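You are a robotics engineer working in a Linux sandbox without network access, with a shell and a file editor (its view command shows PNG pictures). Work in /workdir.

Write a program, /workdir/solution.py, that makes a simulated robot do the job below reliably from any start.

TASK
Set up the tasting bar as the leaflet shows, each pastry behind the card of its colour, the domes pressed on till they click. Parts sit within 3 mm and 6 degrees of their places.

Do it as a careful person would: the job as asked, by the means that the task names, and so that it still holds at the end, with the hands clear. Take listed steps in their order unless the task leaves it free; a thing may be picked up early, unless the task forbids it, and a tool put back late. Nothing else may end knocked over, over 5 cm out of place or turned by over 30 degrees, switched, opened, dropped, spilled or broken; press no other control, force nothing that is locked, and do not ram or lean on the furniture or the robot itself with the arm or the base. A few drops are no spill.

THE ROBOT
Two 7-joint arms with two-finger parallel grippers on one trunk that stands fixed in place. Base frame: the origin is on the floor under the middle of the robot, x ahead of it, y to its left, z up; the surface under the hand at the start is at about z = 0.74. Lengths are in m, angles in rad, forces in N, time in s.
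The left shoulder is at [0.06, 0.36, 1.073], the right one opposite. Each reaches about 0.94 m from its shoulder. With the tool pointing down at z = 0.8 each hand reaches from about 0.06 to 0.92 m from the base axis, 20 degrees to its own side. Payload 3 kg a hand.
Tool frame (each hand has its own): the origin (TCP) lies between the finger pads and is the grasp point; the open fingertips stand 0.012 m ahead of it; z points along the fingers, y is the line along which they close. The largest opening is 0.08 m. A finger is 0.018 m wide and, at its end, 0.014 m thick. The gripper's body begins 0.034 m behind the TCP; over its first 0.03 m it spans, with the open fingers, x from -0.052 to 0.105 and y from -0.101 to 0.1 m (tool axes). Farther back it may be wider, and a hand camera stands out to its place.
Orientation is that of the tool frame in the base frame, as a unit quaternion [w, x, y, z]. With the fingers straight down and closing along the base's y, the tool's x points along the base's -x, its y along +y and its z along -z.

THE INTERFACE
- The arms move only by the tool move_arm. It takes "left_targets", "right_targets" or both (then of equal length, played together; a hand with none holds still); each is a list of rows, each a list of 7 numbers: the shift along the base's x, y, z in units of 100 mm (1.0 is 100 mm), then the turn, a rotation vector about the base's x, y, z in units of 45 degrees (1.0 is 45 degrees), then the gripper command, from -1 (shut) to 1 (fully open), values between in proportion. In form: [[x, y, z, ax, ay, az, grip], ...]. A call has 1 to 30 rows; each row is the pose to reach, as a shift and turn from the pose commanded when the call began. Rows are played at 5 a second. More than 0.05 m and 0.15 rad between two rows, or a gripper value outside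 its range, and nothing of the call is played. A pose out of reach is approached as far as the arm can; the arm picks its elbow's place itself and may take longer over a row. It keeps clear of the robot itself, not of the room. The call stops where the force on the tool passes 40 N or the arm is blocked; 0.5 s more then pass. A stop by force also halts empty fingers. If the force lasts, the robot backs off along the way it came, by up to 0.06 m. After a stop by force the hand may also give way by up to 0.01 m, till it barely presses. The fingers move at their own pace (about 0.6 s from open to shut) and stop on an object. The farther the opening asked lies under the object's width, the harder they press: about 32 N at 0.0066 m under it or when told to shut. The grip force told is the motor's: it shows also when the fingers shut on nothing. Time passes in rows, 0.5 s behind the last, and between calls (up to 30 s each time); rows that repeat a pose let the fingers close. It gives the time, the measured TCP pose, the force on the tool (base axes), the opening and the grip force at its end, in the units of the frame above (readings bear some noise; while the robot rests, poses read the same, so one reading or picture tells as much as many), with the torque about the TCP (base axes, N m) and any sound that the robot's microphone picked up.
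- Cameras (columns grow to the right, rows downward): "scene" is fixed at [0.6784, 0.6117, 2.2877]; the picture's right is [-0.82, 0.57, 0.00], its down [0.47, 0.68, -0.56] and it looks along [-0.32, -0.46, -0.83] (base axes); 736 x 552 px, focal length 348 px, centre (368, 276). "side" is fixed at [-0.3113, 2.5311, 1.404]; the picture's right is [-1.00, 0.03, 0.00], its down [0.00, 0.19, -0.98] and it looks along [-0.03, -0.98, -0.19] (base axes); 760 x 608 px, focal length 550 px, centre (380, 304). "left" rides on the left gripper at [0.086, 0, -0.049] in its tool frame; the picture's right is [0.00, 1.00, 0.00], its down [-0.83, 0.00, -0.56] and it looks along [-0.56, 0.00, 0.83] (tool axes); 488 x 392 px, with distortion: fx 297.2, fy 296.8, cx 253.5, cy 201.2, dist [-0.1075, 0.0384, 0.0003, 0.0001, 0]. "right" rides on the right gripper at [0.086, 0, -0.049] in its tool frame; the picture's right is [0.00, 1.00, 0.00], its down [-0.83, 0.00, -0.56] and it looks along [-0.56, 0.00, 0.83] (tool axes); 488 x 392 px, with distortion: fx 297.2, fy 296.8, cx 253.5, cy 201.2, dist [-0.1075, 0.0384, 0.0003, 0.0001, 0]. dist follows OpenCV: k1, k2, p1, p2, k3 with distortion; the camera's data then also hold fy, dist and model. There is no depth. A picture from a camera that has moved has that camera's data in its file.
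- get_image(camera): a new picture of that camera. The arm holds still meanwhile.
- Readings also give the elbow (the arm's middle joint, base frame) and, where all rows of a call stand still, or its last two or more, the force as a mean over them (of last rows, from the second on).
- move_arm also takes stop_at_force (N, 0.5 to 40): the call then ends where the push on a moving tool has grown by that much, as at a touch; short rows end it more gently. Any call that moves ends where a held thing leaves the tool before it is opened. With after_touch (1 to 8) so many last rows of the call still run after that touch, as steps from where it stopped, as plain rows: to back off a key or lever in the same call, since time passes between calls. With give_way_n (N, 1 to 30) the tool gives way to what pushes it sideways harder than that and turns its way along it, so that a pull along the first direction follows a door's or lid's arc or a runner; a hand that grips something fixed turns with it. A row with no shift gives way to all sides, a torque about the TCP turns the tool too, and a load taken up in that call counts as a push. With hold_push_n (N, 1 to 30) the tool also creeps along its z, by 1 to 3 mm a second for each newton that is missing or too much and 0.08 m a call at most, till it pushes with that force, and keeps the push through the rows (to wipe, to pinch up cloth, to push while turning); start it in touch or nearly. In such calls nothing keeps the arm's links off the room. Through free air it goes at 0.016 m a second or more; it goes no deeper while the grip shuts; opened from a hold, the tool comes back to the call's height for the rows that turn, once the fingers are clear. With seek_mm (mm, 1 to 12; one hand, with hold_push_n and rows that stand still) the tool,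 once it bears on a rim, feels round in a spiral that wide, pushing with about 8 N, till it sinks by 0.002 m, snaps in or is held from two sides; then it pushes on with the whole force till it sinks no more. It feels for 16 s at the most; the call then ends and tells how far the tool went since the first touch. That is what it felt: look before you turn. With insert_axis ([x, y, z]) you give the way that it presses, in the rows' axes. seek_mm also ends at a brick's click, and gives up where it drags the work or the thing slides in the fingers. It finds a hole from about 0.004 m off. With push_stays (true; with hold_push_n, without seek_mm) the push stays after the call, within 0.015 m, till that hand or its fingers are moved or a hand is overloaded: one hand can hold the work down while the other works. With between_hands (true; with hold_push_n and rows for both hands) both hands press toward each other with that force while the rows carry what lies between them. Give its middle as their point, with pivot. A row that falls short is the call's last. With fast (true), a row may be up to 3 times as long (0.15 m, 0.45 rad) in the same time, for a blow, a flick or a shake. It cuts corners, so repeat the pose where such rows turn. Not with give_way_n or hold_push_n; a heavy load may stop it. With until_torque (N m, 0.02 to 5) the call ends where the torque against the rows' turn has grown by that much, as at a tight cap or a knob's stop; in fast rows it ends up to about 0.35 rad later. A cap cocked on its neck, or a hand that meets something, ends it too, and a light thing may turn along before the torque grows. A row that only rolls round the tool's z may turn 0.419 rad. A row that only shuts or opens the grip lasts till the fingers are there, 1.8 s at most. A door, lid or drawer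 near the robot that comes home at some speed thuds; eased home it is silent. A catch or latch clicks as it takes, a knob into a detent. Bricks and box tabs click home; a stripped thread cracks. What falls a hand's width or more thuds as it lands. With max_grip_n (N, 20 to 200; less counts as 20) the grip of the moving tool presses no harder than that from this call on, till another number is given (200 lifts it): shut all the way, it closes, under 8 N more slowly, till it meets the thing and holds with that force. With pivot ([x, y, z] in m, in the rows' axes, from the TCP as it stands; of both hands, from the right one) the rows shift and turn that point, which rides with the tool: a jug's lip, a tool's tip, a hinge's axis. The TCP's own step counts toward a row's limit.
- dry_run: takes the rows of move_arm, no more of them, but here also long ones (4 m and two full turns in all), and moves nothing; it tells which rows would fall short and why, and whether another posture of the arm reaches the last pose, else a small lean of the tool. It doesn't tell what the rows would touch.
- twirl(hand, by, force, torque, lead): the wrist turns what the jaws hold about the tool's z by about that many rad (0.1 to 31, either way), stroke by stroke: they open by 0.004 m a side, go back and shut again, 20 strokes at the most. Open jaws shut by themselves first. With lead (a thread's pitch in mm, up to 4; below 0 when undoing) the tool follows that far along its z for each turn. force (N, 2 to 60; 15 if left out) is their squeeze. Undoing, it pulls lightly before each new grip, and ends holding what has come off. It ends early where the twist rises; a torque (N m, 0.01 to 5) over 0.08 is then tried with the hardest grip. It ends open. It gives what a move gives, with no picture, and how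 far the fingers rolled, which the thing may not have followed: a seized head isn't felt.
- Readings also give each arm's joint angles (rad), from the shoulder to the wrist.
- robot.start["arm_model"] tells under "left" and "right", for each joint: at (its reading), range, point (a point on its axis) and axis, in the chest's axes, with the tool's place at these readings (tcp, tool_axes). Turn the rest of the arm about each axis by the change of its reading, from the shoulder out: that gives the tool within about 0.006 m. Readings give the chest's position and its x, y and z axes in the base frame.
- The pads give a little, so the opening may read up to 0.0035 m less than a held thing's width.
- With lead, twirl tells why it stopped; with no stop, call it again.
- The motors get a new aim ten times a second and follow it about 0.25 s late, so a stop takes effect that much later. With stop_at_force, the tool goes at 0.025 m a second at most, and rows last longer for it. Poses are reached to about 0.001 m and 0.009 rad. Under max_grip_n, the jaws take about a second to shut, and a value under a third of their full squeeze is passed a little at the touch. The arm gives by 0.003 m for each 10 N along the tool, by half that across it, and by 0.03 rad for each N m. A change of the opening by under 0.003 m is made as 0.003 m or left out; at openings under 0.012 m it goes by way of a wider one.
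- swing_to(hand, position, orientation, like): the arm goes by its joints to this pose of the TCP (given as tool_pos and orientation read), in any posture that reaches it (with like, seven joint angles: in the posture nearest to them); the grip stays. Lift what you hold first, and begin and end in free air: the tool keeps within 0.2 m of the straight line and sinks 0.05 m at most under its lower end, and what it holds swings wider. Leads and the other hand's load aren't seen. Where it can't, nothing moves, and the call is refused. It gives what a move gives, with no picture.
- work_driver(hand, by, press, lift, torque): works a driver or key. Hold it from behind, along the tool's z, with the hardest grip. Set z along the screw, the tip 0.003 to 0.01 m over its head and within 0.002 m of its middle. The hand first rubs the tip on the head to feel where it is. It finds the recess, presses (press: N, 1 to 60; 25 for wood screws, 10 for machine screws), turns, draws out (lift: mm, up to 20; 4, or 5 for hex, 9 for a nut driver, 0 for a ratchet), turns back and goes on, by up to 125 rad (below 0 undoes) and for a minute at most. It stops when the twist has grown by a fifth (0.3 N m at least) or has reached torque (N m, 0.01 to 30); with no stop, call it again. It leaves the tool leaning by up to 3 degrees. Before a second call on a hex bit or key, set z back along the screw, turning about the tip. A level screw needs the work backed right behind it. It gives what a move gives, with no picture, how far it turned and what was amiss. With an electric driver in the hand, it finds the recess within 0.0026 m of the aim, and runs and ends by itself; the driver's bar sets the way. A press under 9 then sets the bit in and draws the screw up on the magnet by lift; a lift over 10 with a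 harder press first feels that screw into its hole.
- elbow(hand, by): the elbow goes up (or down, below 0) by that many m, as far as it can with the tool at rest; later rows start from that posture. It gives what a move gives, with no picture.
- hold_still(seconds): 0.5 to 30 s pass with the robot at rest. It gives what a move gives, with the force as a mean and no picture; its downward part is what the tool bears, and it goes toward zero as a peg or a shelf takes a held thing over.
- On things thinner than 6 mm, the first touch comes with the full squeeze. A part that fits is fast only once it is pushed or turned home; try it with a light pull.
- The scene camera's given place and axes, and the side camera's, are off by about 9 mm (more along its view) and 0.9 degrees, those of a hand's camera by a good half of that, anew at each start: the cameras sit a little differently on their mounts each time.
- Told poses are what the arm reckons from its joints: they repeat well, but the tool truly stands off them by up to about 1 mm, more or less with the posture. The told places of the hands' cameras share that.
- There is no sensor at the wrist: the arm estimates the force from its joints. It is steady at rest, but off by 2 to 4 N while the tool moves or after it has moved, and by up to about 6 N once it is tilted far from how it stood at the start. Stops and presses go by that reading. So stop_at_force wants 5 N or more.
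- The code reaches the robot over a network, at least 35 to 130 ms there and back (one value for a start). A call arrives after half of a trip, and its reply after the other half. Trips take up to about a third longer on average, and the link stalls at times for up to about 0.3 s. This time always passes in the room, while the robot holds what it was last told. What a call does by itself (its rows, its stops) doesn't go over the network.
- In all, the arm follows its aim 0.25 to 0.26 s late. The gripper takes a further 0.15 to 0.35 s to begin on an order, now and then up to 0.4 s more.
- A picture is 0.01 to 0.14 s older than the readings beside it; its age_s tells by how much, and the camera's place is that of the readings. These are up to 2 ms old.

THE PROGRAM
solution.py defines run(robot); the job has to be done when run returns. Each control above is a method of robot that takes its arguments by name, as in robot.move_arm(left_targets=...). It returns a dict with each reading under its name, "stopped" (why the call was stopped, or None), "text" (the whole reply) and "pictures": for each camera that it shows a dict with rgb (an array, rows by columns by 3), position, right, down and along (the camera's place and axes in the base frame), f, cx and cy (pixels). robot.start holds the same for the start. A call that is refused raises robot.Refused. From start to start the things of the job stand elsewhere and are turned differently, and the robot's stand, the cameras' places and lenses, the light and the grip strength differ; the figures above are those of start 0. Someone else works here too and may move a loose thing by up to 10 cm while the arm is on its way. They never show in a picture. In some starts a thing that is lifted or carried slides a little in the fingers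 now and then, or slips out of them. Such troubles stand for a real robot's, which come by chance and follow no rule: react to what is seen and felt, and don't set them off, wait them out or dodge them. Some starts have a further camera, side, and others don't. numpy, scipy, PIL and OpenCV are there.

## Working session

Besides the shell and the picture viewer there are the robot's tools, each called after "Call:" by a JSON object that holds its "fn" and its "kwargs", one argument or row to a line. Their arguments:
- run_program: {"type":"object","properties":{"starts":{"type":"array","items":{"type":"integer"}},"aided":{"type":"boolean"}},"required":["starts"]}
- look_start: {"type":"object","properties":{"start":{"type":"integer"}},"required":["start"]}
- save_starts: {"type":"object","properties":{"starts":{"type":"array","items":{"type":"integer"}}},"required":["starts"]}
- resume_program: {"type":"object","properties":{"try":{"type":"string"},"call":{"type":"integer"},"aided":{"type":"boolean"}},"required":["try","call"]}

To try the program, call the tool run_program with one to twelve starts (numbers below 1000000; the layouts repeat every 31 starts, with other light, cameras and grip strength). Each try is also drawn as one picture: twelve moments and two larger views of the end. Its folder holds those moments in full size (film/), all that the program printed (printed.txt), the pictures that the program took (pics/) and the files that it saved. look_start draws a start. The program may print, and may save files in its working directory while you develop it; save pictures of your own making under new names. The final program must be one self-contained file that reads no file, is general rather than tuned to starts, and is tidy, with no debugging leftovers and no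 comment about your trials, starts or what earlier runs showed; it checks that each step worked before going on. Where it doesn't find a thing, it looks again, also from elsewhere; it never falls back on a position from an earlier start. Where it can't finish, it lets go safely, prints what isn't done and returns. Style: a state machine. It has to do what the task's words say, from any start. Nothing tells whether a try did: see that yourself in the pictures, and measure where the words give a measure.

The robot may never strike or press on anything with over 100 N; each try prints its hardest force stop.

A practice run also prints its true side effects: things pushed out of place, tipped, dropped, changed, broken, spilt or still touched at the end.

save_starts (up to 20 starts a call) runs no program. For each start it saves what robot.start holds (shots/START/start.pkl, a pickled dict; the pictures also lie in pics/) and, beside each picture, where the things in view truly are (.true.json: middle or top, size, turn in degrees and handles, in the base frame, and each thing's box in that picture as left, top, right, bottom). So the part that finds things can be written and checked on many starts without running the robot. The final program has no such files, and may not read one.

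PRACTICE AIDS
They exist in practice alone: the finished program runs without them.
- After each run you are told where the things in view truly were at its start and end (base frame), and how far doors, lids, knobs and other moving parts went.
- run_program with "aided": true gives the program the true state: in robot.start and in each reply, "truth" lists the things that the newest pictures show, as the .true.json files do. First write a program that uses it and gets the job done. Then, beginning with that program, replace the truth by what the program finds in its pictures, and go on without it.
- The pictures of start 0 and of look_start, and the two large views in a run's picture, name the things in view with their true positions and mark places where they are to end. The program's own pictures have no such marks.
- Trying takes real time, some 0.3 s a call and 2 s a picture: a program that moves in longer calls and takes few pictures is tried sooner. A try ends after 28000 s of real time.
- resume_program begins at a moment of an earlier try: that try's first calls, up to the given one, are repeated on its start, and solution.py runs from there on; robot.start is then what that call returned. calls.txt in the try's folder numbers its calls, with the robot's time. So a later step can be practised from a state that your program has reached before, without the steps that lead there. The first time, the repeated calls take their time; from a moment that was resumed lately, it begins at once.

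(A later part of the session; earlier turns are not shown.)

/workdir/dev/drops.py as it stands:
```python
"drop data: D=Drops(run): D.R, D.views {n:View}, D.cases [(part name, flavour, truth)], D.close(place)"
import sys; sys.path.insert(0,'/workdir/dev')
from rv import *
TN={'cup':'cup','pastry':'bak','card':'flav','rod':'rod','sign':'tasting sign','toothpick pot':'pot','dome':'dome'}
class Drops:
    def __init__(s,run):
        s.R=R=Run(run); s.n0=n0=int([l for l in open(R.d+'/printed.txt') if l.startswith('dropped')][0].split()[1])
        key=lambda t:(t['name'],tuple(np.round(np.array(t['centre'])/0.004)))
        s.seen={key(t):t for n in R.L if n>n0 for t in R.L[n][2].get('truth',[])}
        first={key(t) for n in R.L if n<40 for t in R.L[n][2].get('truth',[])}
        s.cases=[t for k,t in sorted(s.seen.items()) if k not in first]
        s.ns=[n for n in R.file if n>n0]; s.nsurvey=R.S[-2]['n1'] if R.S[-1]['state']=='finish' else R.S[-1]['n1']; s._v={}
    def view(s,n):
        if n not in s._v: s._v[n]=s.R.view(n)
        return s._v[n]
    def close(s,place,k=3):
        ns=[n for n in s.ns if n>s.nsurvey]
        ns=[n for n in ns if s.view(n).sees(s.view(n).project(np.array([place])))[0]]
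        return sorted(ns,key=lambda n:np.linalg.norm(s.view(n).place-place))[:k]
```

```bash
cd /workdir && cat dev/src/50_job*
```

```text
# ---------------------------------------------------------------- the job

# Survey poses of the left hand (x, y, z, yaw, pitch in degrees); the right hand takes their mirror images.
# The second round looks from elsewhere.
SURVEYS = (((0.42, 0.48, 1.12, 0, 15), (0.68, 0.42, 1.12, 0, 5), (0.66, 0.07, 1.12, 10, 5),
            (0.45, 0.08, 1.12, 0, 15), (0.63, 0.08, 1.03, -110, 10), (0.60, 0.0, 1.0, 45, 10)),
           ((0.40, 0.52, 1.04, 60, 10), (0.62, 0.56, 1.04, 70, 10), (0.70, 0.32, 1.04, -170, -10),
            (0.68, 0.12, 1.06, -60, 10), (0.42, 0.22, 1.02, -50, 10)))
MOST_TRIES, MOST_MISSES, MOST_NUDGES, MOST_SURVEYS = 9, 18, 5, 30
TOUCH, MOST_PRESS = 5.0, 33.0
SOFT_SINK = 0.004
CENTRED = 0.0013        # a pastry farther off the middle of its cup is nudged there


class State(Enum):
    SURVEY = auto()
    CHOOSE = auto()
    APPROACH = auto()
    GRASP = auto()
    CARRY = auto()
    AIM = auto()
    INSERT = auto()
    PRESS = auto()
    RELEASE = auto()
    CHECK = auto()
    CENTRE = auto()
    PUT_BACK = auto()
    FINISH = auto()
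    DONE = auto()


class Job:
    """The state machine: each state is the method of its name and returns the next state."""

    def __init__(self, robot):
        self.link = Link(robot)
        self.arms = [Arm(self.link, 'left'), Arm(self.link, 'right')]
        self.scene = Scene()
        self.surveys = 0
        self.rounds, self.views = 0, []     # survey rounds and their views since anything was last touched
        self.lost_at = None                 # where to look more closely in the next survey
        self.tries, self.nudges, self.failed_plans, self.given_up = Counter(), Counter(), [], set()
        self.doubted = set()                # seats at which the board seemed moved
        self.plan = self.arm = self.part = None
        self.seat = self.fallbacks = None   # where the part is taken, and where it can be put back
        self.held = None                    # its frame in the tool, while it is held
        self.held_share = None              # how well its outline fitted there at best
        self.board = None                   # the board as this hand's camera has it
        self.known_poses = {}               # tool poses that are known to have the part at a seat
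        self.overview = None                # the part as seen from over it
        self.goal = self.misses = self.spiral = None

    def run(self):
        state = State.SURVEY
        while state is not State.DONE:
            try:
                state = getattr(self, state.name.lower())()
            except self.link.robot.Refused as refusal:
                print('The robot refused:', refusal)
                state = State.DONE if state is State.FINISH else State.FINISH
        for seat in self.scene.seats:
            if not self.scene.is_filled(seat):
                print('Not done:', seat)

    # ---- helpers

    @property
    def grip(self):
        return self.plan.hold.grip

    def travel(self, arm, goal):
        """Takes the hand, with what it holds, to the goal by a clear way. Returns whether it got there."""
        load = (self.part, self.held) if self.held and arm is self.arm else ()
        route = find_route(arm, arm.pose, goal, self.scene.solids(), hand_body(arm.opening, *load))
        return bool(route) and arm.can_follow(route) and arm.move(*route)

    def park(self, arms):
        for arm in arms:
            is_parked = np.linalg.norm(arm.pose[:3] - arm.park[:3]) < 0.02 or self.travel(arm, arm.park)
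            if not is_parked:
                arm.rise(max(0.03, 0.98 - arm.pose[2]))
                is_parked = self.travel(arm, arm.park)
            if arm.twist > 0.15 if is_parked else arm.pose[2] > 0.95:
                arm.swing_home()

    def look_round(self, arm):
        """Views from the survey's poses and from round the place where a part was lost."""
        self.park(self.arms)
        arm.set_opening(FULL_OPENING)
        poses = [pose_at((x, y * arm.side, z), yaw * arm.side * DEG, pitch * DEG)
                 for x, y, z, yaw, pitch in SURVEYS[self.rounds % len(SURVEYS)]]
        if self.lost_at is not None and arm is self.arm:
            x, y = self.lost_at[:2] - arm.shoulder[:2]
            poses += [pose_at((*self.lost_at[:2], TABLE_Z + 0.2), math.atan2(y, x) + yaw * DEG, 10 * DEG) for yaw in (-60, 0, 60)]
        return [arm.look() for pose in poses if self.travel(arm, pose)]

    def find_board(self):
        """Finds the board and calibrates both cameras on it."""
        own_views = [[view for view in self.views if view.camera is arm.camera] for arm in self.arms]
        if not all(own_views):
            return
        for views in own_views:
            views[0].camera.correction[:3] = find_pads(views)
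            for view in views:
                view.update()
        coarse = spot_board(self.views)
        fits = [calibrate(views, coarse) for views in own_views] if coarse else []
        if fits and min(fit.share for fit in fits) > 0.3:
            a, b = (fit.frame for fit in fits)
            self.scene.board = upright((*(a.origin + b.origin)[:2] / 2, TABLE_Z), a.yaw + wrap(b.yaw - a.yaw) / 2)

    def adopt(self, plan):
        """Makes this the present plan, if there is one."""
        if plan:
            self.plan, self.arm, self.part, self.seat = plan, plan.arm, plan.part, plan.seat
        return bool(plan)

    def go_over_part(self):
        """Takes the other hand away and this one, open, over the part. Returns whether it got there."""
        arm = self.arm
        self.rounds, self.views = 0, []
        self.park(other for other in self.arms if other is not arm or arm.twist > 0.45)
        if arm.asked_opening != self.grip.opening:
            arm.set_opening(self.grip.opening)
        return self.travel(arm, raised(self.plan.pick, LOOK_HEIGHT))

    def fail(self, what):
        """Counts a failed try on the present part."""
        print(f'{self.part}: {what}')
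        self.tries[self.part] += 1
        self.failed_plans.append(self.plan)

    def lose(self, what):
        """Backs off and has the part looked for."""
        self.fail(what)
        self.held = self.part.frame = self.part.seat = None
        self.lost_at = self.arm.pose[:3]
        self.arm.rise(max(0.05, TABLE_Z + self.part.height + 0.1 - self.arm.pose[2]))
        return State.SURVEY

    def aim_hand(self, frame):
        """Notes that the part stands at this frame and sets the goal so that the planned hold fits it."""
        hold, pick = self.plan.hold.frame, self.plan.pick
        planned = tool_frame(pick) @ hold
        self.part.frame = self.part.like(frame, planned)
        self.goal = tool_pose(self.part.frame @ hold.inverse(), pick[3])

    def close_on_part(self):
        arm, part = self.arm, self.part
        if part.is_soft:
            snug = self.grip.width - 0.0006 * min(self.tries[part], 3)
            arm.set_opening(self.grip.width + 0.004, max_grip_n=part.grip_force)
            arm.cradle([snug - 0.0013] * 2 + [snug] * 2, SOFT_SINK)
        else:
            arm.set_opening(0.0, max_grip_n=part.grip_force)
        pose = arm.pose
        self.held = tool_frame(pose_at(pose, self.goal[3], pose[4], self.goal[5])).inverse() @ part.frame
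        self.held.origin[1], self.held_share = self.plan.hold.frame.origin[1], SURE_SHARE

    def feels_part(self):
        return self.arm.opening > 0.0015 and self.arm.squeeze > 0.8

    def watch_part(self):
        """Looks at the held part and notes if it has slid. Returns the view, or None if the part is gone."""
        arm, part = self.arm, self.part
        view = arm.look()
        fit = measure_held(view, part, self.held, self.held_share)
        is_seen = fit.share > 0.4 and part.solids(fit.frame)[0].distance(view.tool.origin) < 0.009
        if not (self.feels_part() or part.is_soft and is_seen):
            if part.is_soft:
                arm.set_opening(self.grip.width - 0.003)
            if not self.feels_part():
                return None
        self.held, self.held_share = view.tool.inverse() @ fit.frame, max(self.held_share, fit.share)
        return view

    def watch_board(self, view, load):
        """Notes where this view has the board at the seat. Returns False if the board seems to have been moved."""
        scene, seat = self.scene, self.seat
        fit = scene.measure_board(view, self.board, seat, load)
        if fit.share < 0.35 or apart(fit.frame(seat.frame.origin), scene.board(seat.frame.origin)) > SEAT_TOLERANCE:
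            return seat in self.doubted or fit.count < 10 and self.board is not scene.board
        if fit.count > 25:
            self.board = fit.frame
        return True

    def sees_pastry_shifted(self, view):
        """Whether the pastry that the held dome is to cover has left the middle of its cup."""
        pastry = next(part for part in self.scene.parts if part.seat in self.seat.needs)
        fit, offset = self.scene.find_in_seat(view, self.board, pastry, pastry.seat)
        is_shifted = fit.share > SURE_SHARE and np.linalg.norm(offset) > 1.7 * CENTRED and self.nudges[pastry] < MOST_NUDGES
        if is_shifted:
            pastry.offset = offset
        return is_shifted

    def has_clicked(self):
        return any('snap' in sound or 'click' in sound for sound in self.link.sounds)

    def set_down_here(self):
        """Lowers the held part until it touches something."""
        self.arm.lower(raised(self.arm.pose, TABLE_Z - self.part.lowest(self.arm.tool @ self.held)), TOUCH)
        self.seat = Spot(self.arm.tool @ self.held)

    # ---- states

    def survey(self):
        """Looks over the whole table with both hands and finds the board, the leaflet and the parts."""
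        scene = self.scene
        for arm in self.arms:
            self.views += self.look_round(arm)
        self.surveys, self.rounds, self.lost_at = self.surveys + 1, self.rounds + 1, None
        if scene.board:
            scene.find_board_again(self.views)
        else:
            self.find_board()
        if scene.board:
            scene.leaflet = find_leaflet(self.views) or scene.leaflet
            scene.review(self.views)
            scene.find_missing(self.views, everywhere=self.surveys > 1)
        if self.rounds < len(SURVEYS) and not all(part.frame for part in scene.parts):
            return State.SURVEY
        return State.CHOOSE if scene.board else State.FINISH

    def choose(self):
        """Picks the next part of the first unfinished step, with a hand and a grip for it."""
        scene = self.scene
        for part in scene.parts:
            if (isinstance(part, Pastry) and part.seat and not scene.is_covered(part.seat)
                    and np.linalg.norm(part.offset) > CENTRED and self.nudges[part] < MOST_NUDGES):
                self.nudges[part] += 1
                if self.adopt(centring_plan(scene, self.arms, part)):
                    return State.CENTRE
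        may_survey = not self.rounds and self.surveys < MOST_SURVEYS
        waiting = [seat for seat in scene.open_seats() if seat not in self.given_up]
        if not waiting:
            return State.SURVEY if may_survey else State.FINISH
        step = [seat for seat in waiting if seat.kind is waiting[0].kind]
        loose = [part for part in scene.parts if part.frame and not part.seat and self.tries[part] < MOST_TRIES]
        jobs = [(part, seat) for seat in step for part in loose if seat.takes(part)]
        plan = next_plan(scene, self.arms, jobs, self.failed_plans)
        if jobs and not plan:
            plan = clearing_plan(scene, self.arms, jobs, [part for part in loose if part.stands_free], self.failed_plans)
        if self.adopt(plan):
            self.tries[self.part] += isinstance(self.seat, Spot)
            return State.APPROACH
        if may_survey:
            return State.SURVEY
        self.given_up.update(step)
        return State.CHOOSE

    def approach(self):
        """Goes over the part and looks where it is now."""
        arm, part, scene = self.arm, self.part, self.scene
        if not self.go_over_part():
            self.fail('the hand did not get over it')
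            return State.CHOOSE
        self.overview = arm.look()
        frame = scene.find_near(part, [self.overview], part.frame, 0.015)
        if frame is None:
            scene.mistaken.append((part, part.frame.origin))
            return self.lose('not where it was')
        if apart(frame.origin, part.frame.origin) > 0.005:
            self.tries[part] += 1
            part.frame = frame
            return State.CHOOSE
        self.aim_hand(frame)
        return State.GRASP

    def grasp(self):
        """Goes down round the part, looks at it once more, closes the fingers and lifts it."""
        arm, part, scene = self.arm, self.part, self.scene
        over = SOFT_SINK * part.is_soft
        arm.move(raised(self.goal, LOOK_HEIGHT - 0.005))
        if arm.lower(raised(self.goal, over), TOUCH) > 0.002:
            return self.lose('the hand met something on its way down')
        view = arm.look()
        fit = scene.measure(part, [view], part.frame, may_turn=False, rise=0.0005)
        if fit.share < 0.35 or apart(fit.frame.origin, part.frame.origin) > 0.005:
            return self.lose('not between the fingers')
        self.fallbacks = scene.fallback_spots(part)
        self.aim_hand(scene.measure(part, [self.overview, view], fit.frame, (6, 3, 2), may_turn=False, rise=0.001).frame)
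        arm.move(raised(self.goal, over))
        if self.grip.tips == SKIM:
            arm.lower(raised(self.goal, -2 * SKIM), TOUCH, 0.001)
        self.close_on_part()
        if not part.is_soft and abs(arm.opening - self.grip.width) > 0.004:
            arm.set_opening(self.grip.opening)
            return self.lose('missed by the fingers')
        self.known_poses = {spot: [self.goal] for spot in self.fallbacks if apart(spot.frame.origin, part.frame.origin) < 0.006}
        self.known_poses[self.seat] = [self.plan.place]
        part.frame = None
        arm.rise(0.03, speed=0.05)
        return State.CARRY if self.watch_part() else self.lose('slipped out')

    def carry(self):
        """Takes the part over its place."""
        arm, part, scene = self.arm, self.part, self.scene
        options = stances(arm, part, self.held, self.seat.release_frame(scene.board), release_opening(self.grip), scene.solids())
        options.sort(key=lambda stance: stance.cost + part.flip_cost * stance.flipped + travel_cost(arm.pose, stance.pose))
        self.board, self.misses, self.spiral = scene.board, 0, 0
        for pose in [stance.pose for stance in options[:6]] + self.known_poses.get(self.seat, []):
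            if self.travel(arm, raised(pose, LOOK_HEIGHT)):
                return State.AIM
            if not self.watch_part():
                return self.lose('slipped out')
        self.fail('no way to its place')
        return State.PUT_BACK

    def aim(self):
        """Measures the part in the fingers and the board, and brings the part close over its place."""
        arm, part, seat = self.arm, self.part, self.seat
        for is_close in (False, True)[self.misses > 0:]:
            view = self.watch_part()
            if not view:
                return self.lose('slipped out')
            now = arm.tool @ self.held
            if isinstance(seat, Seat) and not self.watch_board(view, part.solids(now)):
                self.doubted.add(seat)
                self.fail('the board is not where it was')
                return State.PUT_BACK
            if isinstance(seat, Seat) and isinstance(part, Dome) and not is_close and self.sees_pastry_shifted(view):
                self.fail('the pastry has shifted')
                return State.PUT_BACK
            board = self.board
            if isinstance(seat, Seat) and isinstance(part, (Pastry, Dome)):
                board = self.scene.centre_on_cup(view.without(part.solids(now) * part.is_soft), board, seat)
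            self.goal = tool_pose(part.like(seat.release_frame(board), now) @ self.held.inverse(), arm.yaw)
            if not is_close:
                arm.move(raised(self.goal, arm.pose[2] - self.goal[2] - 0.003))
                arm.lower(raised(self.goal, seat.depth + 0.012), TOUCH + 1)
        return State.INSERT

    def insert(self):
        """Lowers the part into its place; after each landing on the rim, at the next point of a small spiral."""
        arm, part, seat = self.arm, self.part, self.seat
        angle, radius = 2.4 * self.spiral, 0.0006 * self.spiral ** 0.6
        goal = self.goal + [radius * math.cos(angle), radius * math.sin(angle), 0, 0, 0, 0]
        self.link.sounds.clear()
        arm.lower(raised(goal, seat.depth + 0.004), TOUCH + 1)
        beyond = 0.0 if part.is_soft else 0.02      # all but a soft part are lowered until they touch
        left = arm.lower(raised(goal, -beyond), TOUCH + 1, 0.002 if seat.depth else 0.001) - beyond
        if not part.is_soft and not self.feels_part():
            return self.lose('slipped out')
        is_dome = isinstance(part, Dome) and isinstance(seat, Seat)
        if not seat.depth or left < 0.45 * seat.depth or is_dome and self.has_clicked():
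            return State.PRESS if is_dome else State.RELEASE
        self.misses, self.spiral, self.held_share = self.misses + 1, self.spiral + 1, SURE_SHARE
        if left > seat.depth + 0.002:       # it touched early, so it has slid down in the fingers
            self.spiral = 0
        if left > seat.depth - 0.002:       # it stands on the rim, which tells how high it sits in the fingers
            self.held = arm.tool.inverse() @ Frame((seat.depth - left) * UP) @ arm.tool @ self.held
        arm.rise(seat.depth + 0.006)
        if self.misses < MOST_MISSES:
            return State.AIM
        self.fail('does not go in')
        arm.rise(0.03)
        return State.PUT_BACK

    def press(self):
        """Presses the dome down until it clicks. If the hand leans or it won't click, leaves it for a new grip."""
        arm = self.arm
        for _ in range(24 if abs(self.goal[4]) < 24 * DEG else 0):
            if self.has_clicked() or arm.push > MOST_PRESS:
                break
            arm.nudge(-0.0015 * UP)
        arm.nudge(0.0003 * max(0.0, arm.push - 2) * UP)
        if not self.has_clicked():
            self.fail('has not clicked')
            self.seat = Spot(self.seat.release_frame(self.board))
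        return State.RELEASE

    def release(self):
        """Opens the fingers and takes the hand up."""
        self.arm.set_opening(release_opening(self.grip))
        self.held = None
        self.arm.rise(LOOK_HEIGHT)
        return State.CHECK

    def check(self):
        """Looks whether the part stands where it was to go."""
        part, seat, scene = self.part, self.seat, self.scene
        view = self.arm.look()
        if isinstance(seat, Spot):
            part.frame = scene.find_near(part, [view], seat.frame, 0.015)
            if not part.frame:
                return self.lose('did not stay where it was set down')
            part.is_askew = part.frame.tilt > LEVEL
            return State.CHOOSE if seat is self.plan.seat else State.SURVEY
        self.watch_board(view, part.solids(self.board @ seat.frame))
        fit, offset = scene.find_in_seat(view, self.board, part, seat)
        if fit.share < 0.35 or np.linalg.norm(offset) > SEAT_TOLERANCE + part.play:
            return self.lose('is not in its place')
        scene.put(part, seat, offset)
        return State.CHOOSE

    def centre(self):
        """Nudges a pastry to the middle of its cup: the fingers close there until both just touch it."""
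        arm, part, seat, scene = self.arm, self.part, self.seat, self.scene
        if not self.go_over_part():
            return State.CHOOSE
        view, self.board = arm.look().without(part.solids(Frame(part.offset) @ part.frame)), scene.board
        if not self.watch_board(view, []):
            self.doubted.add(seat)
            return State.SURVEY
        self.aim_hand(scene.centre_on_cup(view, self.board, seat) @ seat.frame)
        arm.move(raised(self.goal, 0.02))
        if arm.lower(self.goal, TOUCH, 0.002) < 0.003:
            arm.set_opening(self.grip.width, max_grip_n=part.grip_force)
        return State.RELEASE

    def put_back(self):
        """Chooses where to set down a part that can't be brought to its place."""
        if self.fallbacks:
            self.seat = self.fallbacks.pop(0)
            return State.CARRY
        self.set_down_here()
        return State.RELEASE

    def finish(self):
        """Sets down what is still held and takes both hands away."""
        if self.held:
            self.set_down_here()
            self.release()
        self.park(self.arms)
        return State.DONE


def run(robot):
    Job(robot).run()
```

```bash
cd /workdir && cat dev/src/35_reach* dev/src/40_plan*
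```

```text
# ---------------------------------------------------------------- reach and clearance

FINGERTIP, FINGER_HALF = 0.0124, 0.009
UPPER_ARM, FOREARM, FOREARM_KINK = 0.3266, 0.3928, 12 * DEG
WRIST_BACK, WRIST_ASIDE, WRIST_RADIUS, WRIST_SWAY = 0.2104, 0.088, 0.056, 0.028


def balls(x, y, z, radius):
    """Balls (x, y, z, radius) that fill the shell of a box."""
    lines = [np.linspace(low + radius, high - radius, max(1, math.ceil((high - low - 2 * radius) / (1.7 * radius)) + 1))
             if high - low > 2 * radius else np.array([(low + high) / 2]) for low, high in (x, y, z)]
    centres = corners(*lines)
    shell = np.any((centres == centres.min(axis=0)) | (centres == centres.max(axis=0)), axis=1)
    return np.c_[centres[shell], np.full(shell.sum(), radius)]


HAND = np.vstack([
    balls((-0.024, 0.024), (-0.106, 0.106), (-0.056, -0.031), 0.0125),
    balls((-0.034, 0.034), (-0.106, 0.106), (-0.12, -0.052), 0.034),
    balls((-0.058, -0.028), (-0.019, 0.019), (-0.088, -0.039), 0.012),
    balls((0.069, 0.112), (-0.02, 0.02), (-0.088, -0.043), 0.011),
    balls((0.03, 0.09), (-0.02, 0.02), (-0.11, -0.07), 0.02),
    balls((-0.075, 0.075), (-0.075, 0.075), (-0.15, -0.1), 0.025),
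    balls((-0.048, 0.048), (-0.048, 0.048), (-0.3, -0.12), 0.048)])


def fingers(opening):
    inner = opening / 2
    finger = np.vstack([balls((-FINGER_HALF, FINGER_HALF), (inner, inner + 0.014), (-0.006, FINGERTIP), 0.0035),
                        balls((-0.01, 0.01), (inner + 0.004, inner + 0.02), (-0.02, -0.004), 0.008),
                        balls((-0.011, 0.011), (inner + 0.006, inner + 0.028), (-0.04, -0.016), 0.011)])
    return np.vstack([finger, finger * [1, -1, 1, 1]])


def load_balls(part, held):
    """Balls round a part that sits at the frame `held` in the tool."""
    x, y = np.add(part.half, part.radius)
    shell = balls((-x, x), (-y, y), (0, part.height), 0.008)
    shell = shell[np.hypot(shell[:, 0], shell[:, 1]) < max(x, y) + (0.0 if part.radius else 1.0)]
    return np.c_[held(shell[:, :3]), shell[:, 3]]


def forearm_angle(length):
    """Between the forearm and the line from the wrist to the shoulder, which is this long."""
    return np.arccos(np.clip((FOREARM ** 2 + length ** 2 - UPPER_ARM ** 2) / (2 * FOREARM * length), -1, 1)) + FOREARM_KINK


def wrists(arm, poses):
    """Where the wrist is at each pose if the elbow is up."""
    back = -tool_axes(poses)[:, :, 2]
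    wrist = on_axis = poses[:, :3] + WRIST_BACK * back
    for _ in range(2):
        line = unit(arm.shoulder - wrist)
        angle = forearm_angle(np.linalg.norm(arm.shoulder - wrist, axis=1))[:, None]
        forearm = line * np.cos(angle) + unit(UP - line * line[:, 2:]) * np.sin(angle)
        wrist = on_axis + WRIST_ASIDE * unit(forearm - back * np.sum(forearm * back, axis=1)[:, None])
    return wrist


def ease(arm, poses):
    """How far each pose stays from the arm's limits: 1 or more is easy, 0 or less can't be held."""
    line = wrists(arm, poses) - arm.shoulder
    length, azimuth = np.linalg.norm(line, axis=1), np.arctan2(line[:, 1], line[:, 0])
    forearm_slope = forearm_angle(length) - np.arcsin(line[:, 2] / length)
    along = tool_axes(poses)[:, :, 2]
    tool_slope = np.arctan2(-along[:, 2], along[:, 0] * np.cos(azimuth) + along[:, 1] * np.sin(azimuth))
    roll = arm.side * (poses[:, 3] - azimuth)
    return np.min([(0.7165 - length) / 0.02, (length - 0.25) / 0.05, (tool_slope - forearm_slope - 5 * DEG) / (15 * DEG),
                   (roll - arm.yaw_range[0] - 8 * DEG) / (15 * DEG), (arm.yaw_range[1] - 8 * DEG - roll) / (15 * DEG)], axis=0)


def clearance(poses, body, solids, arm=None):
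    """The gap, up to 25 mm, between the balls of a body at each pose and the solids or the table.

    With an arm, its wrist and the near end of its forearm count too.
    """
    centres = poses[:, None, :3] + np.einsum('nij,kj->nki', tool_axes(poses), body[:, :3])
    radii = body[:, 3]
    if arm:
        wrist = wrists(arm, poses)[:, None]
        inward = unit(arm.shoulder - wrist)
        sway = np.cross(UP, inward) * np.array([-WRIST_SWAY, WRIST_SWAY])[:, None]
        centres = np.hstack([centres, wrist + sway, wrist + inward * np.array([0.07, 0.14])[:, None]])
        radii = np.r_[radii, [WRIST_RADIUS] * 4]
    radii = np.broadcast_to(radii, centres.shape[:2])
    bottoms = centres[..., 2] - radii
    gaps = np.minimum(bottoms - TABLE_Z, 0.025)
    span = (centres - radii[..., None]).min(axis=(0, 1)), (centres + radii[..., None]).max(axis=(0, 1))
    for solid in solids:
        low, high = solid.bounds[0] - 0.025, solid.bounds[1] + 0.025
        if np.any(low > span[1]) or np.any(high < span[0]):
            continue
        near = ((bottoms < high[2]) & (centres[..., 0] + radii > low[0]) & (centres[..., 0] - radii < high[0])
                & (centres[..., 1] + radii > low[1]) & (centres[..., 1] - radii < high[1]))
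        gaps[near] = np.minimum(gaps[near], solid.distance(centres[near]) - radii[near])
    return gaps.min(axis=1)


def find_route(arm, start, goal, solids, body):
    """Waypoints from start to goal: up, across at the lowest height that is clear, and down. None if there are none."""
    def pulled_in(pose, pitch_share):
        inward = unit((arm.shoulder - pose[:3]) * [1, 1, 0])
        distance = apart(pose, arm.shoulder)
        return np.r_[pose[:3] + (distance - np.clip(distance, 0.5, 0.66)) * inward, pose[3], pose[4:] * pitch_share]

    def is_clear(waypoints, margin):
        poses = np.array(spaced(waypoints, 0.015, 0.12))
        return ease(arm, poses).min() > least_ease and clearance(poses, body, solids, arm).min() > margin

    ends = np.array([start, goal])
    least_ease = min(0.0, ease(arm, ends).min() - 0.1)
    start_gap, goal_gap = np.minimum(clearance(ends, body, solids, arm) - 0.003, 0.002)
    for lift in (0.0, 0.015, 0.03, 0.05, 0.07, 0.09, 0.12, 0.15, 0.19, 0.24, 0.3):
        a, b = (raised(end, max(0.0, ends[:, 2].min() + lift - end[2])) for end in ends)
        if not (is_clear([start, a], start_gap) and is_clear([b, goal], goal_gap)):
            break
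        for way in ([a, b], [a, raised(b, a[2] - b[2]), b], [a, pulled_in(a, 1), pulled_in(b, 1), b],
                    [a, pulled_in(a, 0), pulled_in(b, 0), b]):
            if is_clear(way, 0.014):
                return way + [goal]
    return None


# ---------------------------------------------------------------- choosing a hand and a grip

EASY_PITCH, MOST_PITCH, MOST_ROLL = 48 * DEG, 74 * DEG, 25 * DEG
LOOK_HEIGHT = 0.06

Hold = namedtuple('Hold', 'cost grip frame')        # frame: the part in the tool's axes
Stance = namedtuple('Stance', 'cost pose flipped')
Plan = namedtuple('Plan', 'cost arm part seat hold pick place')


def holds(part, rest):
    """The ways to take the part from this rest: each grip with each pitch of the tool, the cheapest first."""
    found = []
    for grip, pitch in ((grip, pitch * DEG) for grip in rest.grips for pitch in grip.pitches):
        height = grip.tips + FINGERTIP * math.cos(pitch) + FINGER_HALF * abs(math.sin(pitch))
        tool = tool_frame(pose_at(turn(grip.yaw * UP) @ (-grip.shift, 0, height), grip.yaw, pitch))
        found.append(Hold(grip.cost + abs(pitch) / (10 * DEG), grip, tool.inverse() @ part.resting(rest)))
    return sorted(found, key=lambda hold: hold.cost)


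def stances(arm, part, held, frame, opening, solids):
    """The tool poses that have the held part at this frame, in any turn that looks alike, with a cost for tight ones."""
    spins = np.arange(0, 360, 180 if part.yaw_step else 10) * DEG
    axes = frame.axes @ Rotation.from_rotvec(np.outer(spins, UP)).as_matrix() @ held.axes.T
    points_down = (axes[:, 2, 2] < -math.cos(MOST_PITCH)) & (np.abs(axes[:, 2, 1]) < math.sin(MOST_ROLL))
    axes, spins = axes[points_down], spins[points_down]
    if not len(spins):
        return []
    poses = np.c_[frame.origin - axes @ held.origin, Rotation.from_matrix(axes @ TOOL_DOWN).as_euler('ZYX')]
    poses = np.vstack([poses + [0, 0, 0, turns * 2 * math.pi, 0, 0] for turns in (-1, 0, 1)])
    eases = np.minimum(ease(arm, poses), ease(arm, raised(poses, LOOK_HEIGHT)))
    poses, flipped, eases = poses[eases > 0], np.tile(spins > 0, 3)[eases > 0], eases[eases > 0]
    if not len(poses):
        return []
    hand_gap = np.min([clearance(raised(poses, z), HAND, solids, arm) for z in (0.0, LOOK_HEIGHT)], axis=0)
    hand_gap = np.minimum(hand_gap, clearance(poses, HAND, part.solids(frame)) + 0.006)
    finger_gap = np.min([clearance(raised(poses, z), fingers(opening), solids) for z in (0.0, 0.015, 0.03)], axis=0)
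    costs = (6 * np.clip(1 - hand_gap / 0.02, 0, 1) ** 2 + 6 * np.clip(1 - finger_gap / 0.008, 0, 1) ** 2
             + 3 * np.clip(1 - eases, 0, 1) ** 2 + (np.abs(poses[:, 5]) + np.maximum(np.abs(poses[:, 4]) - EASY_PITCH, 0)) / (5 * DEG))
    usable = (hand_gap > 0.001) & (finger_gap > 0.0008)
    return [Stance(*entry) for entry in zip(costs[usable], poses[usable], flipped[usable])]


def release_opening(grip):
    return grip.width + 0.009


def travel_cost(a, b):
    return 2 * apart(a, b) + 0.5 * abs(a[3] - b[3])


def make_plans(scene, arms, jobs, failed):
    """Yields ways to do one of the jobs, each a part and its seat; the cheapest first. The parts are alike and rest alike.

    Ways that resemble one of the failed plans cost more.
    """
    def setback(arm, part, pose):
        return 3 * sum(old.arm is arm and old.part is part and np.linalg.norm(old.pick[3:] - pose[3:]) < 25 * DEG for old in failed)

    plans = []
    solids = {part: scene.solids(but=part) for part, _ in jobs}
    first = jobs[0][0]
    for hold in holds(first, first.rest_at(first.frame)):
        plans.sort(key=lambda plan: plan.cost)
        while plans and plans[0].cost < hold.cost + 1.5:
            yield plans.pop(0)
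        for arm in arms:
            now, picks, places = arm.pose, {}, {}
            for part, seat in jobs:
                if part not in picks:
                    picks[part] = [pick._replace(cost=pick.cost + setback(arm, part, pick.pose)) for pick in
                                   stances(arm, part, hold.frame, part.frame, hold.grip.opening, solids[part])]
                if picks[part] and seat not in places:
                    places[seat] = stances(arm, part, hold.frame, seat.release_frame(scene.board),
                                           release_opening(hold.grip), solids[part])
                pairs = [Plan(hold.cost + seat.cost + pick.cost + place.cost + part.flip_cost * (pick.flipped != place.flipped)
                              + travel_cost(now, pick.pose) + travel_cost(pick.pose, place.pose),
                              arm, part, seat, hold, pick.pose, place.pose)
                         for pick in picks[part] for place in places[seat]]
                plans += sorted(pairs, key=lambda plan: plan.cost)[:3]
    yield from sorted(plans, key=lambda plan: plan.cost)


def hand_body(opening, part=None, held=None):
    return np.vstack([HAND, fingers(opening)] + ([load_balls(part, held)] if held else []))


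def has_routes(scene, plan):
    """Whether the hand finds a clear way to the part, and with it to its seat."""
    arm, part = plan.arm, plan.part
    return bool(find_route(arm, arm.pose, raised(plan.pick, LOOK_HEIGHT), scene.solids(), hand_body(plan.hold.grip.opening))
                and find_route(arm, raised(plan.pick, 0.03), raised(plan.place, LOOK_HEIGHT), scene.solids(but=part),
                               hand_body(plan.hold.grip.width, part, plan.hold.frame)))


def best_plan(scene, arms, jobs, failed):
    plans = itertools.islice(make_plans(scene, arms, jobs, failed), 40) if jobs else ()
    return next((plan for plan in plans if has_routes(scene, plan)), None)


def shifting_plan(scene, arms, parts, failed):
    """A plan that sets one of the parts down upright, or else so that a further move brings it nearer to that."""
    def jobs_for(scene, part, rest):
        if rest.turn == UPRIGHT and not part.stands_free:
            return [(part, seat) for seat in scene.open_seats() if seat.takes(part)]
        return [(part, spot) for spot in scene.free_spots(part, rest)]

    def leads_on(part, spot, rests):
        moved = copy.copy(part)
        moved.frame = spot.frame
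        after = scene.lacking([part])
        after.parts.append(moved)
        return any(best_plan(after, arms, jobs_for(after, moved, rest), []) for rest in rests)

    for part in parts:
        for step, rest in enumerate(part.rests[:part.rests.index(part.rest_at(part.frame)) + 1]):
            jobs = jobs_for(scene, part, rest)
            plan = best_plan(scene, arms, jobs, failed)
            if plan and step:
                plan = best_plan(scene, arms, [job for job in jobs if leads_on(*job, part.rests[:step])], failed)
            if plan:
                return plan
    return None


def next_plan(scene, arms, jobs, failed):
    """A plan that brings one of the jobs on; parts that have fallen come first."""
    fallen = list(dict.fromkeys(part for part, _ in jobs if part.is_askew))
    return shifting_plan(scene, arms, fallen, failed) or best_plan(scene, arms, [job for job in jobs if job[0] not in fallen], failed)


def clearing_plan(scene, arms, jobs, movable, failed):
    """A plan that sets aside a part which is in the way of the jobs, or else brings a job's own part nearer."""
    wanted = [part for part, _ in jobs]
    near = sorted((part for part in movable if part not in wanted),
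                  key=lambda part: min(apart(part.frame.origin, other.frame.origin) for other in wanted) - part.height)[:4]
    for size in (1, 2, 3):
        for group in itertools.combinations(near, size):
            plan = next_plan(scene.lacking(group), arms, jobs, failed) and shifting_plan(scene, arms, group, failed)
            if plan:
                return plan
    return shifting_plan(scene, arms, [part for part in movable if part in wanted], failed)


def centring_plan(scene, arms, part):
    """A plan to close the fingers on a pastry in its cup, along the way that it is off the middle."""
    plans = [Plan(hold.cost + stance.cost + travel_cost(arm.pose, stance.pose) + 30 * (tool_axes(stance.pose)[:, 0] @ unit(part.offset)) ** 2,
                  arm, part, part.seat, hold, stance.pose, stance.pose)
             for hold in holds(part, part.CENTRING) for arm in arms
             for stance in stances(arm, part, hold.frame, part.frame, hold.grip.opening, scene.solids(but=part))]
    return min(plans, key=lambda plan: plan.cost, default=None)
```

```bash
cd /workdir && cat dev/t_case.py dev/rv.py && cat dev/src/15_edges*
```

```text
"t_case.py [filter]: logged drop cases: finder and planner"
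import sys,time; sys.path.insert(0,'/workdir/dev')
from drops import *
CASES=[('031_start2',402,'brown pastry'),('031_start2',603,'brown card'),('031_start2',710,'green card'),('031_start2',1476,'sign'),
('031_start7',719,'dome'),('031_start7',843,'green card'),('031_start7',951,'yellow card'),('031_start7',1494,'purple card'),('031_start7',1871,'toothpick pot'),('031_start7',3046,'sign'),
('031_start10',634,'green card'),('031_start10',704,'purple card'),('031_start10',1267,'yellow card'),('031_start10',1554,'sign'),
('029_start19',784,'purple card'),('029_start19',956,'rod'),('029_start0',356,'brown card'),('028_start0',64,'brown card'),('028_start19',64,'brown card'),('028_start19',530,'rod'),('028_start0',345,'rod')]
def case(run,n,name):
    R=Run(run); x=R.state(n); views=[R.view(m) for m in R.file if x['n0']<m<=x['n1']]; sc=R.scene(n); first=R.scene(R.S[0]['n1'],True); sc.holders=first.holders
    part=next(p for p in sc.parts if str(p)==name and not p.frame); b=R.before(n); rd=R.rd[x['n0']]
    T=[t for m in R.L if m>x['n0'] and m<x['n1']+150 for t in R.truth(m,TN[part.name]) if (part.flavour or '') in t['name'] and not any(q.frame and str(q)==name and apart(q.frame.origin,t['centre'])<.006 for q in sc.parts)]
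    return R,sc,part,views,(T[0] if T else None)
if __name__=='__main__':
  for i,(run,n,name) in enumerate(CASES):
    if not any(a==str(i) or a in name or a=='all' for a in sys.argv[1:]): continue
    R,sc,part,views,t=case(run,n,name); t0=time.time(); notes=[]
    sc.parts=[p for p in sc.parts if p.frame or p is part]; nf=sc.note_found; sc.find_missing(views,True); f=part.frame
    line='%d %s %s truth %s: '%(i,run[1:3]+'_'+run[9:],name,t and (t['centre'],t['tilt']))
    line+='t%.0f err%s'%(f.tilt/DEG,t and np.round((part.middle(f)-t['centre'])*1e3).astype(int).tolist()) if f else 'NOT FOUND'
    line+=' %.0fs'%(time.time()-t0)
    if f and not part.seat:
        arms=fake_arms(R); seat=next(s for s in sc.open_seats() if s.takes(part))
        for _ in range(6):
            jobs=[(part,seat)]; pl=next_plan(sc,arms,jobs,[]) or clearing_plan(sc,arms,jobs,[p for p in sc.parts if p.frame and not p.seat and p.stands_free],[])
            if not pl: line+=' NO PLAN'; break
            line+=' %s%s%d>%d[%.0f]'%(pl.part.name[:3]+':' if pl.part is not part else '',pl.arm.name[0],round(pl.pick[4]/DEG),round(pl.place[4]/DEG),pl.cost)
            if isinstance(pl.seat,Seat): break
            pl.part.frame=pl.seat.frame; pl.part.is_askew=pl.seat.frame.tilt>.1
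    print(line,'%.0fs'%(time.time()-t0),flush=True)
"Replay helpers for v2 logs: R=Run(name); R.view(n) = View of the get_image call n; R.scene(n) = scene as known before call n; R.state(n)"
import sys; sys.path.insert(0,'/workdir/dev')
from runs import *
G=lib(); globals().update(G)
class Run:
    def __init__(s,run):
        s.run=run; s.d=f'/workdir/runs/{run}'; s.L={}; s.rd={}; s.file={}; rd=None
        fs=iter(sorted([f for f in glob.glob(s.d+'/pics/*.png') if not os.path.basename(f).startswith('000')],key=lambda f:int(os.path.basename(f).split('_')[0])))
        for n,name,kw,r in log(run,False):
            if 'left_tool_pos' in r: rd=r
            s.L[n]=(name,kw,r); s.rd[n]=rd
            if name=='get_image': s.file[n]=next(fs,None)
        s.S=[]
        with open(s.d+'/scenes.pkl','rb') as f:
            while True:
                try: s.S.append(pickle.load(f))
                except EOFError: break
        s.cams={}
        for h,c in s.S[-1]['cams'].items():
            cam=Camera.__new__(Camera); cam.seat=Frame(*c[0]); cam.correction=c[1]; cam.table_tint=c[2]; s.cams[h]=cam
    def view(s,n):
        name,kw,r=s.L[n]; h=kw['camera']; p=dict(r['pictures'][h]); p['rgb']=cv2.imread(s.file[n])[:,:,::-1].copy()
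        return View(p,s.cams[h],s.rd[n][h+'_grip_width'])
    def state(s,n): return next(x for x in s.S if x['n0']<n<=x['n1'])
    def before(s,n): return s.S[max(0,s.S.index(s.state(n))-1)] if False else s.S[max(0,[i for i,x in enumerate(s.S) if x['n0']<n<=x['n1']][0]-1)]
    def scene(s,n,after=False):
        x=s.state(n) if after else s.before(n); sc=Scene(); F=lambda f:f and Frame(*f); sc.board=F(x['board']); sc.leaflet=F(x['leaflet'])
        for p,(f,k) in zip(sc.parts,x['parts']): p.frame=F(f); p.seat=None if k is None else sc.seats[k]
        sc.trodden=[np.array(f[0]) for f,k in s.S[0]['parts'] if f]; sc.note_holders(); return sc
    def looks(s,state=None,kind=None):
        names=[p.name for p in Scene().parts]
        return [n for n in s.file if n<=s.S[-1]['n1'] and (state is None or s.state(n)['state'] in state) and (kind is None or s.state(n)['part'] is not None and names[s.state(n)['part']] in kind)]
    def truth(s,n,name): return [t for t in s.L[n][2].get('truth',[]) if name in t['name']]
def show(ims,cols,scale=1.0,labels=None): sheet(ims,'/workdir/tmp/a.png',cols,scale,labels or ['']*len(ims))
class FakeArm(Arm):
    pose=None
def fake_arms(R):
    class Rb: start=R.L[0][2]
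    link=Link(Rb); arms=[FakeArm(link,'left'),FakeArm(link,'right')]
    for a in arms: a.pose=a.park
    return arms
def tell(pl): return pl and '%s cost %.0f grip(%.0f,%.0f) pick %s place %s tilt %.0f'%(pl.arm.name,pl.cost,pl.hold.grip.yaw/DEG,pl.hold.grip.shift*1e3,np.round(np.r_[pl.pick[:3],pl.pick[3:]/DEG],2),np.round(np.r_[pl.place[:3],pl.place[3:]/DEG],2),pl.seat.frame.tilt/DEG)
def why(sc,arms,part):
    "per hold: best hand gap / finger gap / ease at the pick"
    for h in holds(part,part.rest_at(part.frame)):
        for a in arms:
            st=stances(a,part,h.frame,part.frame,h.grip.opening,sc.solids(but=part))
            if st: print(' pick ok',a.name,'grip',round(h.grip.yaw/DEG),h.grip.shift,np.round(st[0].pose[3:]/DEG),round(st[0].cost,1))


# ---------------------------------------------------------------- fitting outlines to pictures
# An outline is an array with a row per edge point: place, outward normal, tangent, and the mix of (red, green, blue)
# that rises outward across the edge. The tangent's length tells over how many pixels to each side the edge is averaged.

LIGHTER = np.array([1, 1, 1]) / 3


def edge_line(a, b, normal, count, mix, spread=1.0):
    a, b = np.array(a, float), np.array(b, float)
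    places = a + (b - a) * np.linspace(0, 1, count)[:, None]
    return np.hstack([places, np.tile(np.r_[normal, spread * unit(b - a), mix], (count, 1))])


def edge_ring(centre, radius, count, mix):
    angle = np.arange(count) * 2 * math.pi / count
    out = np.c_[np.cos(angle), np.sin(angle), 0 * angle]
    return np.hstack([np.array(centre) + radius * out, out, np.cross(UP, out), np.tile(mix, (count, 1))])


def revolved(profile, count=32):
    """The corner points of a round body, from (radius, height) pairs."""
    return np.vstack([edge_ring((0, 0, z), radius, count, LIGHTER)[:, :3] for radius, z in profile])


def silhouette(points, eye, count, mix):
    """The outline of the convex body with these corner points, as seen from the eye."""
    look = unit(points.mean(axis=0) - eye)
    right = unit(np.cross(look, (0.3, 0.1, 1.0)))
    flat = (points - eye) @ np.c_[right, np.cross(look, right)] / ((points - eye) @ look)[:, None]
    order = cv2.convexHull((flat * 1000).astype(np.float32), returnPoints=False).ravel()
    order = np.r_[order, order[0]]
    run = np.r_[0, np.cumsum(np.linalg.norm(np.diff(flat[order], axis=0), axis=1))]
    at = np.interp((np.arange(count) + 0.5) / count * run[-1], run, np.arange(len(run)))
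    a, b = points[order[at.astype(int)]], points[order[at.astype(int) + 1]]
    places = a + (b - a) * (at % 1)[:, None]
    normals = unit(np.cross(b - a, places - eye))
    normals *= np.sign(np.sum(normals * (places - points.mean(axis=0)), axis=1))[:, None]
    return np.hstack([places, normals, unit(np.cross(places - eye, normals)), np.tile(mix, (count, 1))])


def facing(outline, eye):
    """How far each edge's normal points toward the eye, from -1 to 1."""
    return np.sum(unit(eye - outline[:, :3]) * outline[:, 3:6], axis=1)


class Match:
    """The edges of a picture that lie within `reach` pixels of an outline."""

    def __init__(self, view, outline, frame, reach, colour=None):
        pixels = view.project(frame(outline[:, :3]))
        along = unit(view.project(frame(outline[:, :3] + outline[:, 6:9] * 1e-4)) - pixels)
        across = np.c_[-along[:, 1], along[:, 0]]
        outward = view.project(frame(outline[:, :3] + outline[:, 3:6] * 1e-4)) - pixels
        across *= np.where(np.sum(outward * across, axis=1) < 0, -1, 1)[:, None]
        offsets = np.arange(-reach - 1, reach + 1.01, 0.5)
        scan = pixels[:, None] + offsets[:, None] * across[:, None]
        image = view.colour if colour is None else colour
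        spread = along * np.linalg.norm(outline[:, 6:9], axis=1, keepdims=True)
        profile = sum(sample(image, scan + k * spread[:, None]) for k in (-1, 0, 1)) / 3
        level = np.sum(profile * outline[:, None, 9:], axis=2) / (0.15 + profile.mean(axis=(1, 2)))[:, None]
        slope = level[:, 2:] - level[:, :-2]
        peak, row = 1 + np.argmax(slope[:, 1:-1], axis=1), np.arange(len(outline))
        before, top, after = slope[row, peak - 1], slope[row, peak], slope[row, peak + 1]
        fine = np.clip(0.5 * (before - after) / np.minimum(before - 2 * top + after, -1e-9), -1, 1)
        found = pixels + (offsets[peak + 1] + 0.5 * fine)[:, None] * across
        visible = view.sees if colour is None else view.inside
        seen = visible(pixels) & visible(found)
        good = seen & (top > 0.03) & (top >= before) & (top >= after)
        self.view, self.seen = view, int(seen.sum())
        self.points, self.found, self.across = outline[good, :3], found[good], across[good]

    def misses(self, frame):
        return np.sum((self.view.project(frame(self.points)) - self.found) * self.across, axis=1)


def solve(misses, start, slack, reach):
    """Robust least squares over the unknowns that have some slack; the slack also ties them to zero."""
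    free, scale = np.flatnonzero(slack), max(0.6, reach / 4)

    def filled(x):
        full = np.zeros(len(slack))
        full[free] = x * slack[free]
        return full

    def residuals(x):
        e = misses(filled(x))
        return np.r_[np.sign(e) * scale * np.sqrt(np.log1p((e / scale) ** 2)), x]

    return filled(least_squares(residuals, start[free] / slack[free], ftol=1e-4, x_scale=1.0, max_nfev=25).x)


Fit = namedtuple('Fit', 'frame share count seen')


def fit_body(views, shape, frame, slack, reaches=(8, 4, 2), about=None, start=np.zeros(6)):
    """Fits a body's outline to the views; the slack is given in the axes `about` (by default its own).

    Returns its frame, and the share and count of the edge points that fit, out of those that are seen.
    """
    about = about or frame
    held, change, slack = about.inverse() @ frame, np.array(start, float), np.array(slack, float)
    for reach in reaches:
        frame = about.moved(change) @ held
        matches = [Match(view, shape(frame.local(view.place)), frame, reach) for view in views]

        def misses(trial):
            trial_frame = about.moved(trial) @ held
            return np.concatenate([match.misses(trial_frame) for match in matches])

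        change = solve(misses, change, slack, reach)
    count, seen = int(np.sum(np.abs(misses(change)) < 1.2)), sum(match.seen for match in matches)
    return Fit(about.moved(change) @ held, count / max(1, seen), count, seen)


# ---------------------------------------------------------------- spotting things by their colour
# A patch is a rounded rectangle at some height that a colour test fills, with a rim round it that it leaves empty.

Patch = namedtuple('Patch', 'test height half radius rim')


def level_map(views, test, grid, z):
    """On the level z: 1 where the views pass the test, -1 where they fail it, 0 where none sees the place."""
    points = np.dstack([*grid, np.full(grid[0].shape, z)])
    total, weights = np.zeros(grid[0].shape), np.zeros(grid[0].shape)
    for view in views:
        distance2 = np.sum((points - view.place) ** 2, axis=2)
        near = distance2 < 0.7 ** 2
        pixels = view.project(points[near])
        weight = view.sees(pixels) / distance2[near] ** 2
        total[near] += weight * (2 * sample(test(view).astype(np.float32), pixels) - 1)
        weights[near] += weight
    return (total / np.maximum(weights, 1e-9)).astype(np.float32)


def spot(views, patches, level, window, step, yaw_step, least, most):
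    """Scores and coarse frames of up to `most` bodies that stand on the level, best first; window is (centre, half width)."""
    spans = [WORK_X, WORK_Y] if window is None else [(c - window[1], c + window[1]) for c in window[0][:2]]
    grid = np.meshgrid(*[np.arange(*span, step) for span in spans], indexing='ij')
    maps = [level_map(views, patch.test, grid, level + patch.height) for patch in patches]
    yaws = np.arange(0, math.pi, yaw_step) if yaw_step else [0.0]
    best, best_yaw = np.full(grid[0].shape, -1.0), np.zeros(grid[0].shape)
    for yaw in yaws:
        scores = []
        for patch, evidence in zip(patches, maps):
            n = int((math.hypot(*patch.half) + patch.radius + patch.rim) / step) + 1
            gx, gy = np.meshgrid(*[np.arange(-n, n + 1) * step] * 2, indexing='ij')
            c, s = math.cos(yaw), math.sin(yaw)
            beyond = np.hypot(np.maximum(np.abs(c * gx + s * gy) - patch.half[0], 0),
                              np.maximum(np.abs(c * gy - s * gx) - patch.half[1], 0)) - patch.radius
            core, rim = beyond <= 0, (beyond > 0) & (beyond < patch.rim)
            kernel = (core / core.sum() - rim / rim.sum()) / 2
            scores.append(cv2.filter2D(evidence, -1, kernel, borderType=cv2.BORDER_CONSTANT))
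        score = (np.min(scores, axis=0) * 3 + np.mean(scores, axis=0)) / 4
        best_yaw[score > best] = yaw
        best = np.maximum(best, score)
    found = []
    spacing = max(0.03, max(patch.half[0] for patch in patches))
    while len(found) < most and best.max() > least:
        at = np.unravel_index(np.argmax(best), best.shape)
        found.append((best[at], upright((grid[0][at], grid[1][at], level), best_yaw[at])))
        best[np.hypot(grid[0] - grid[0][at], grid[1] - grid[1][at]) < spacing] = -1
    return found
```

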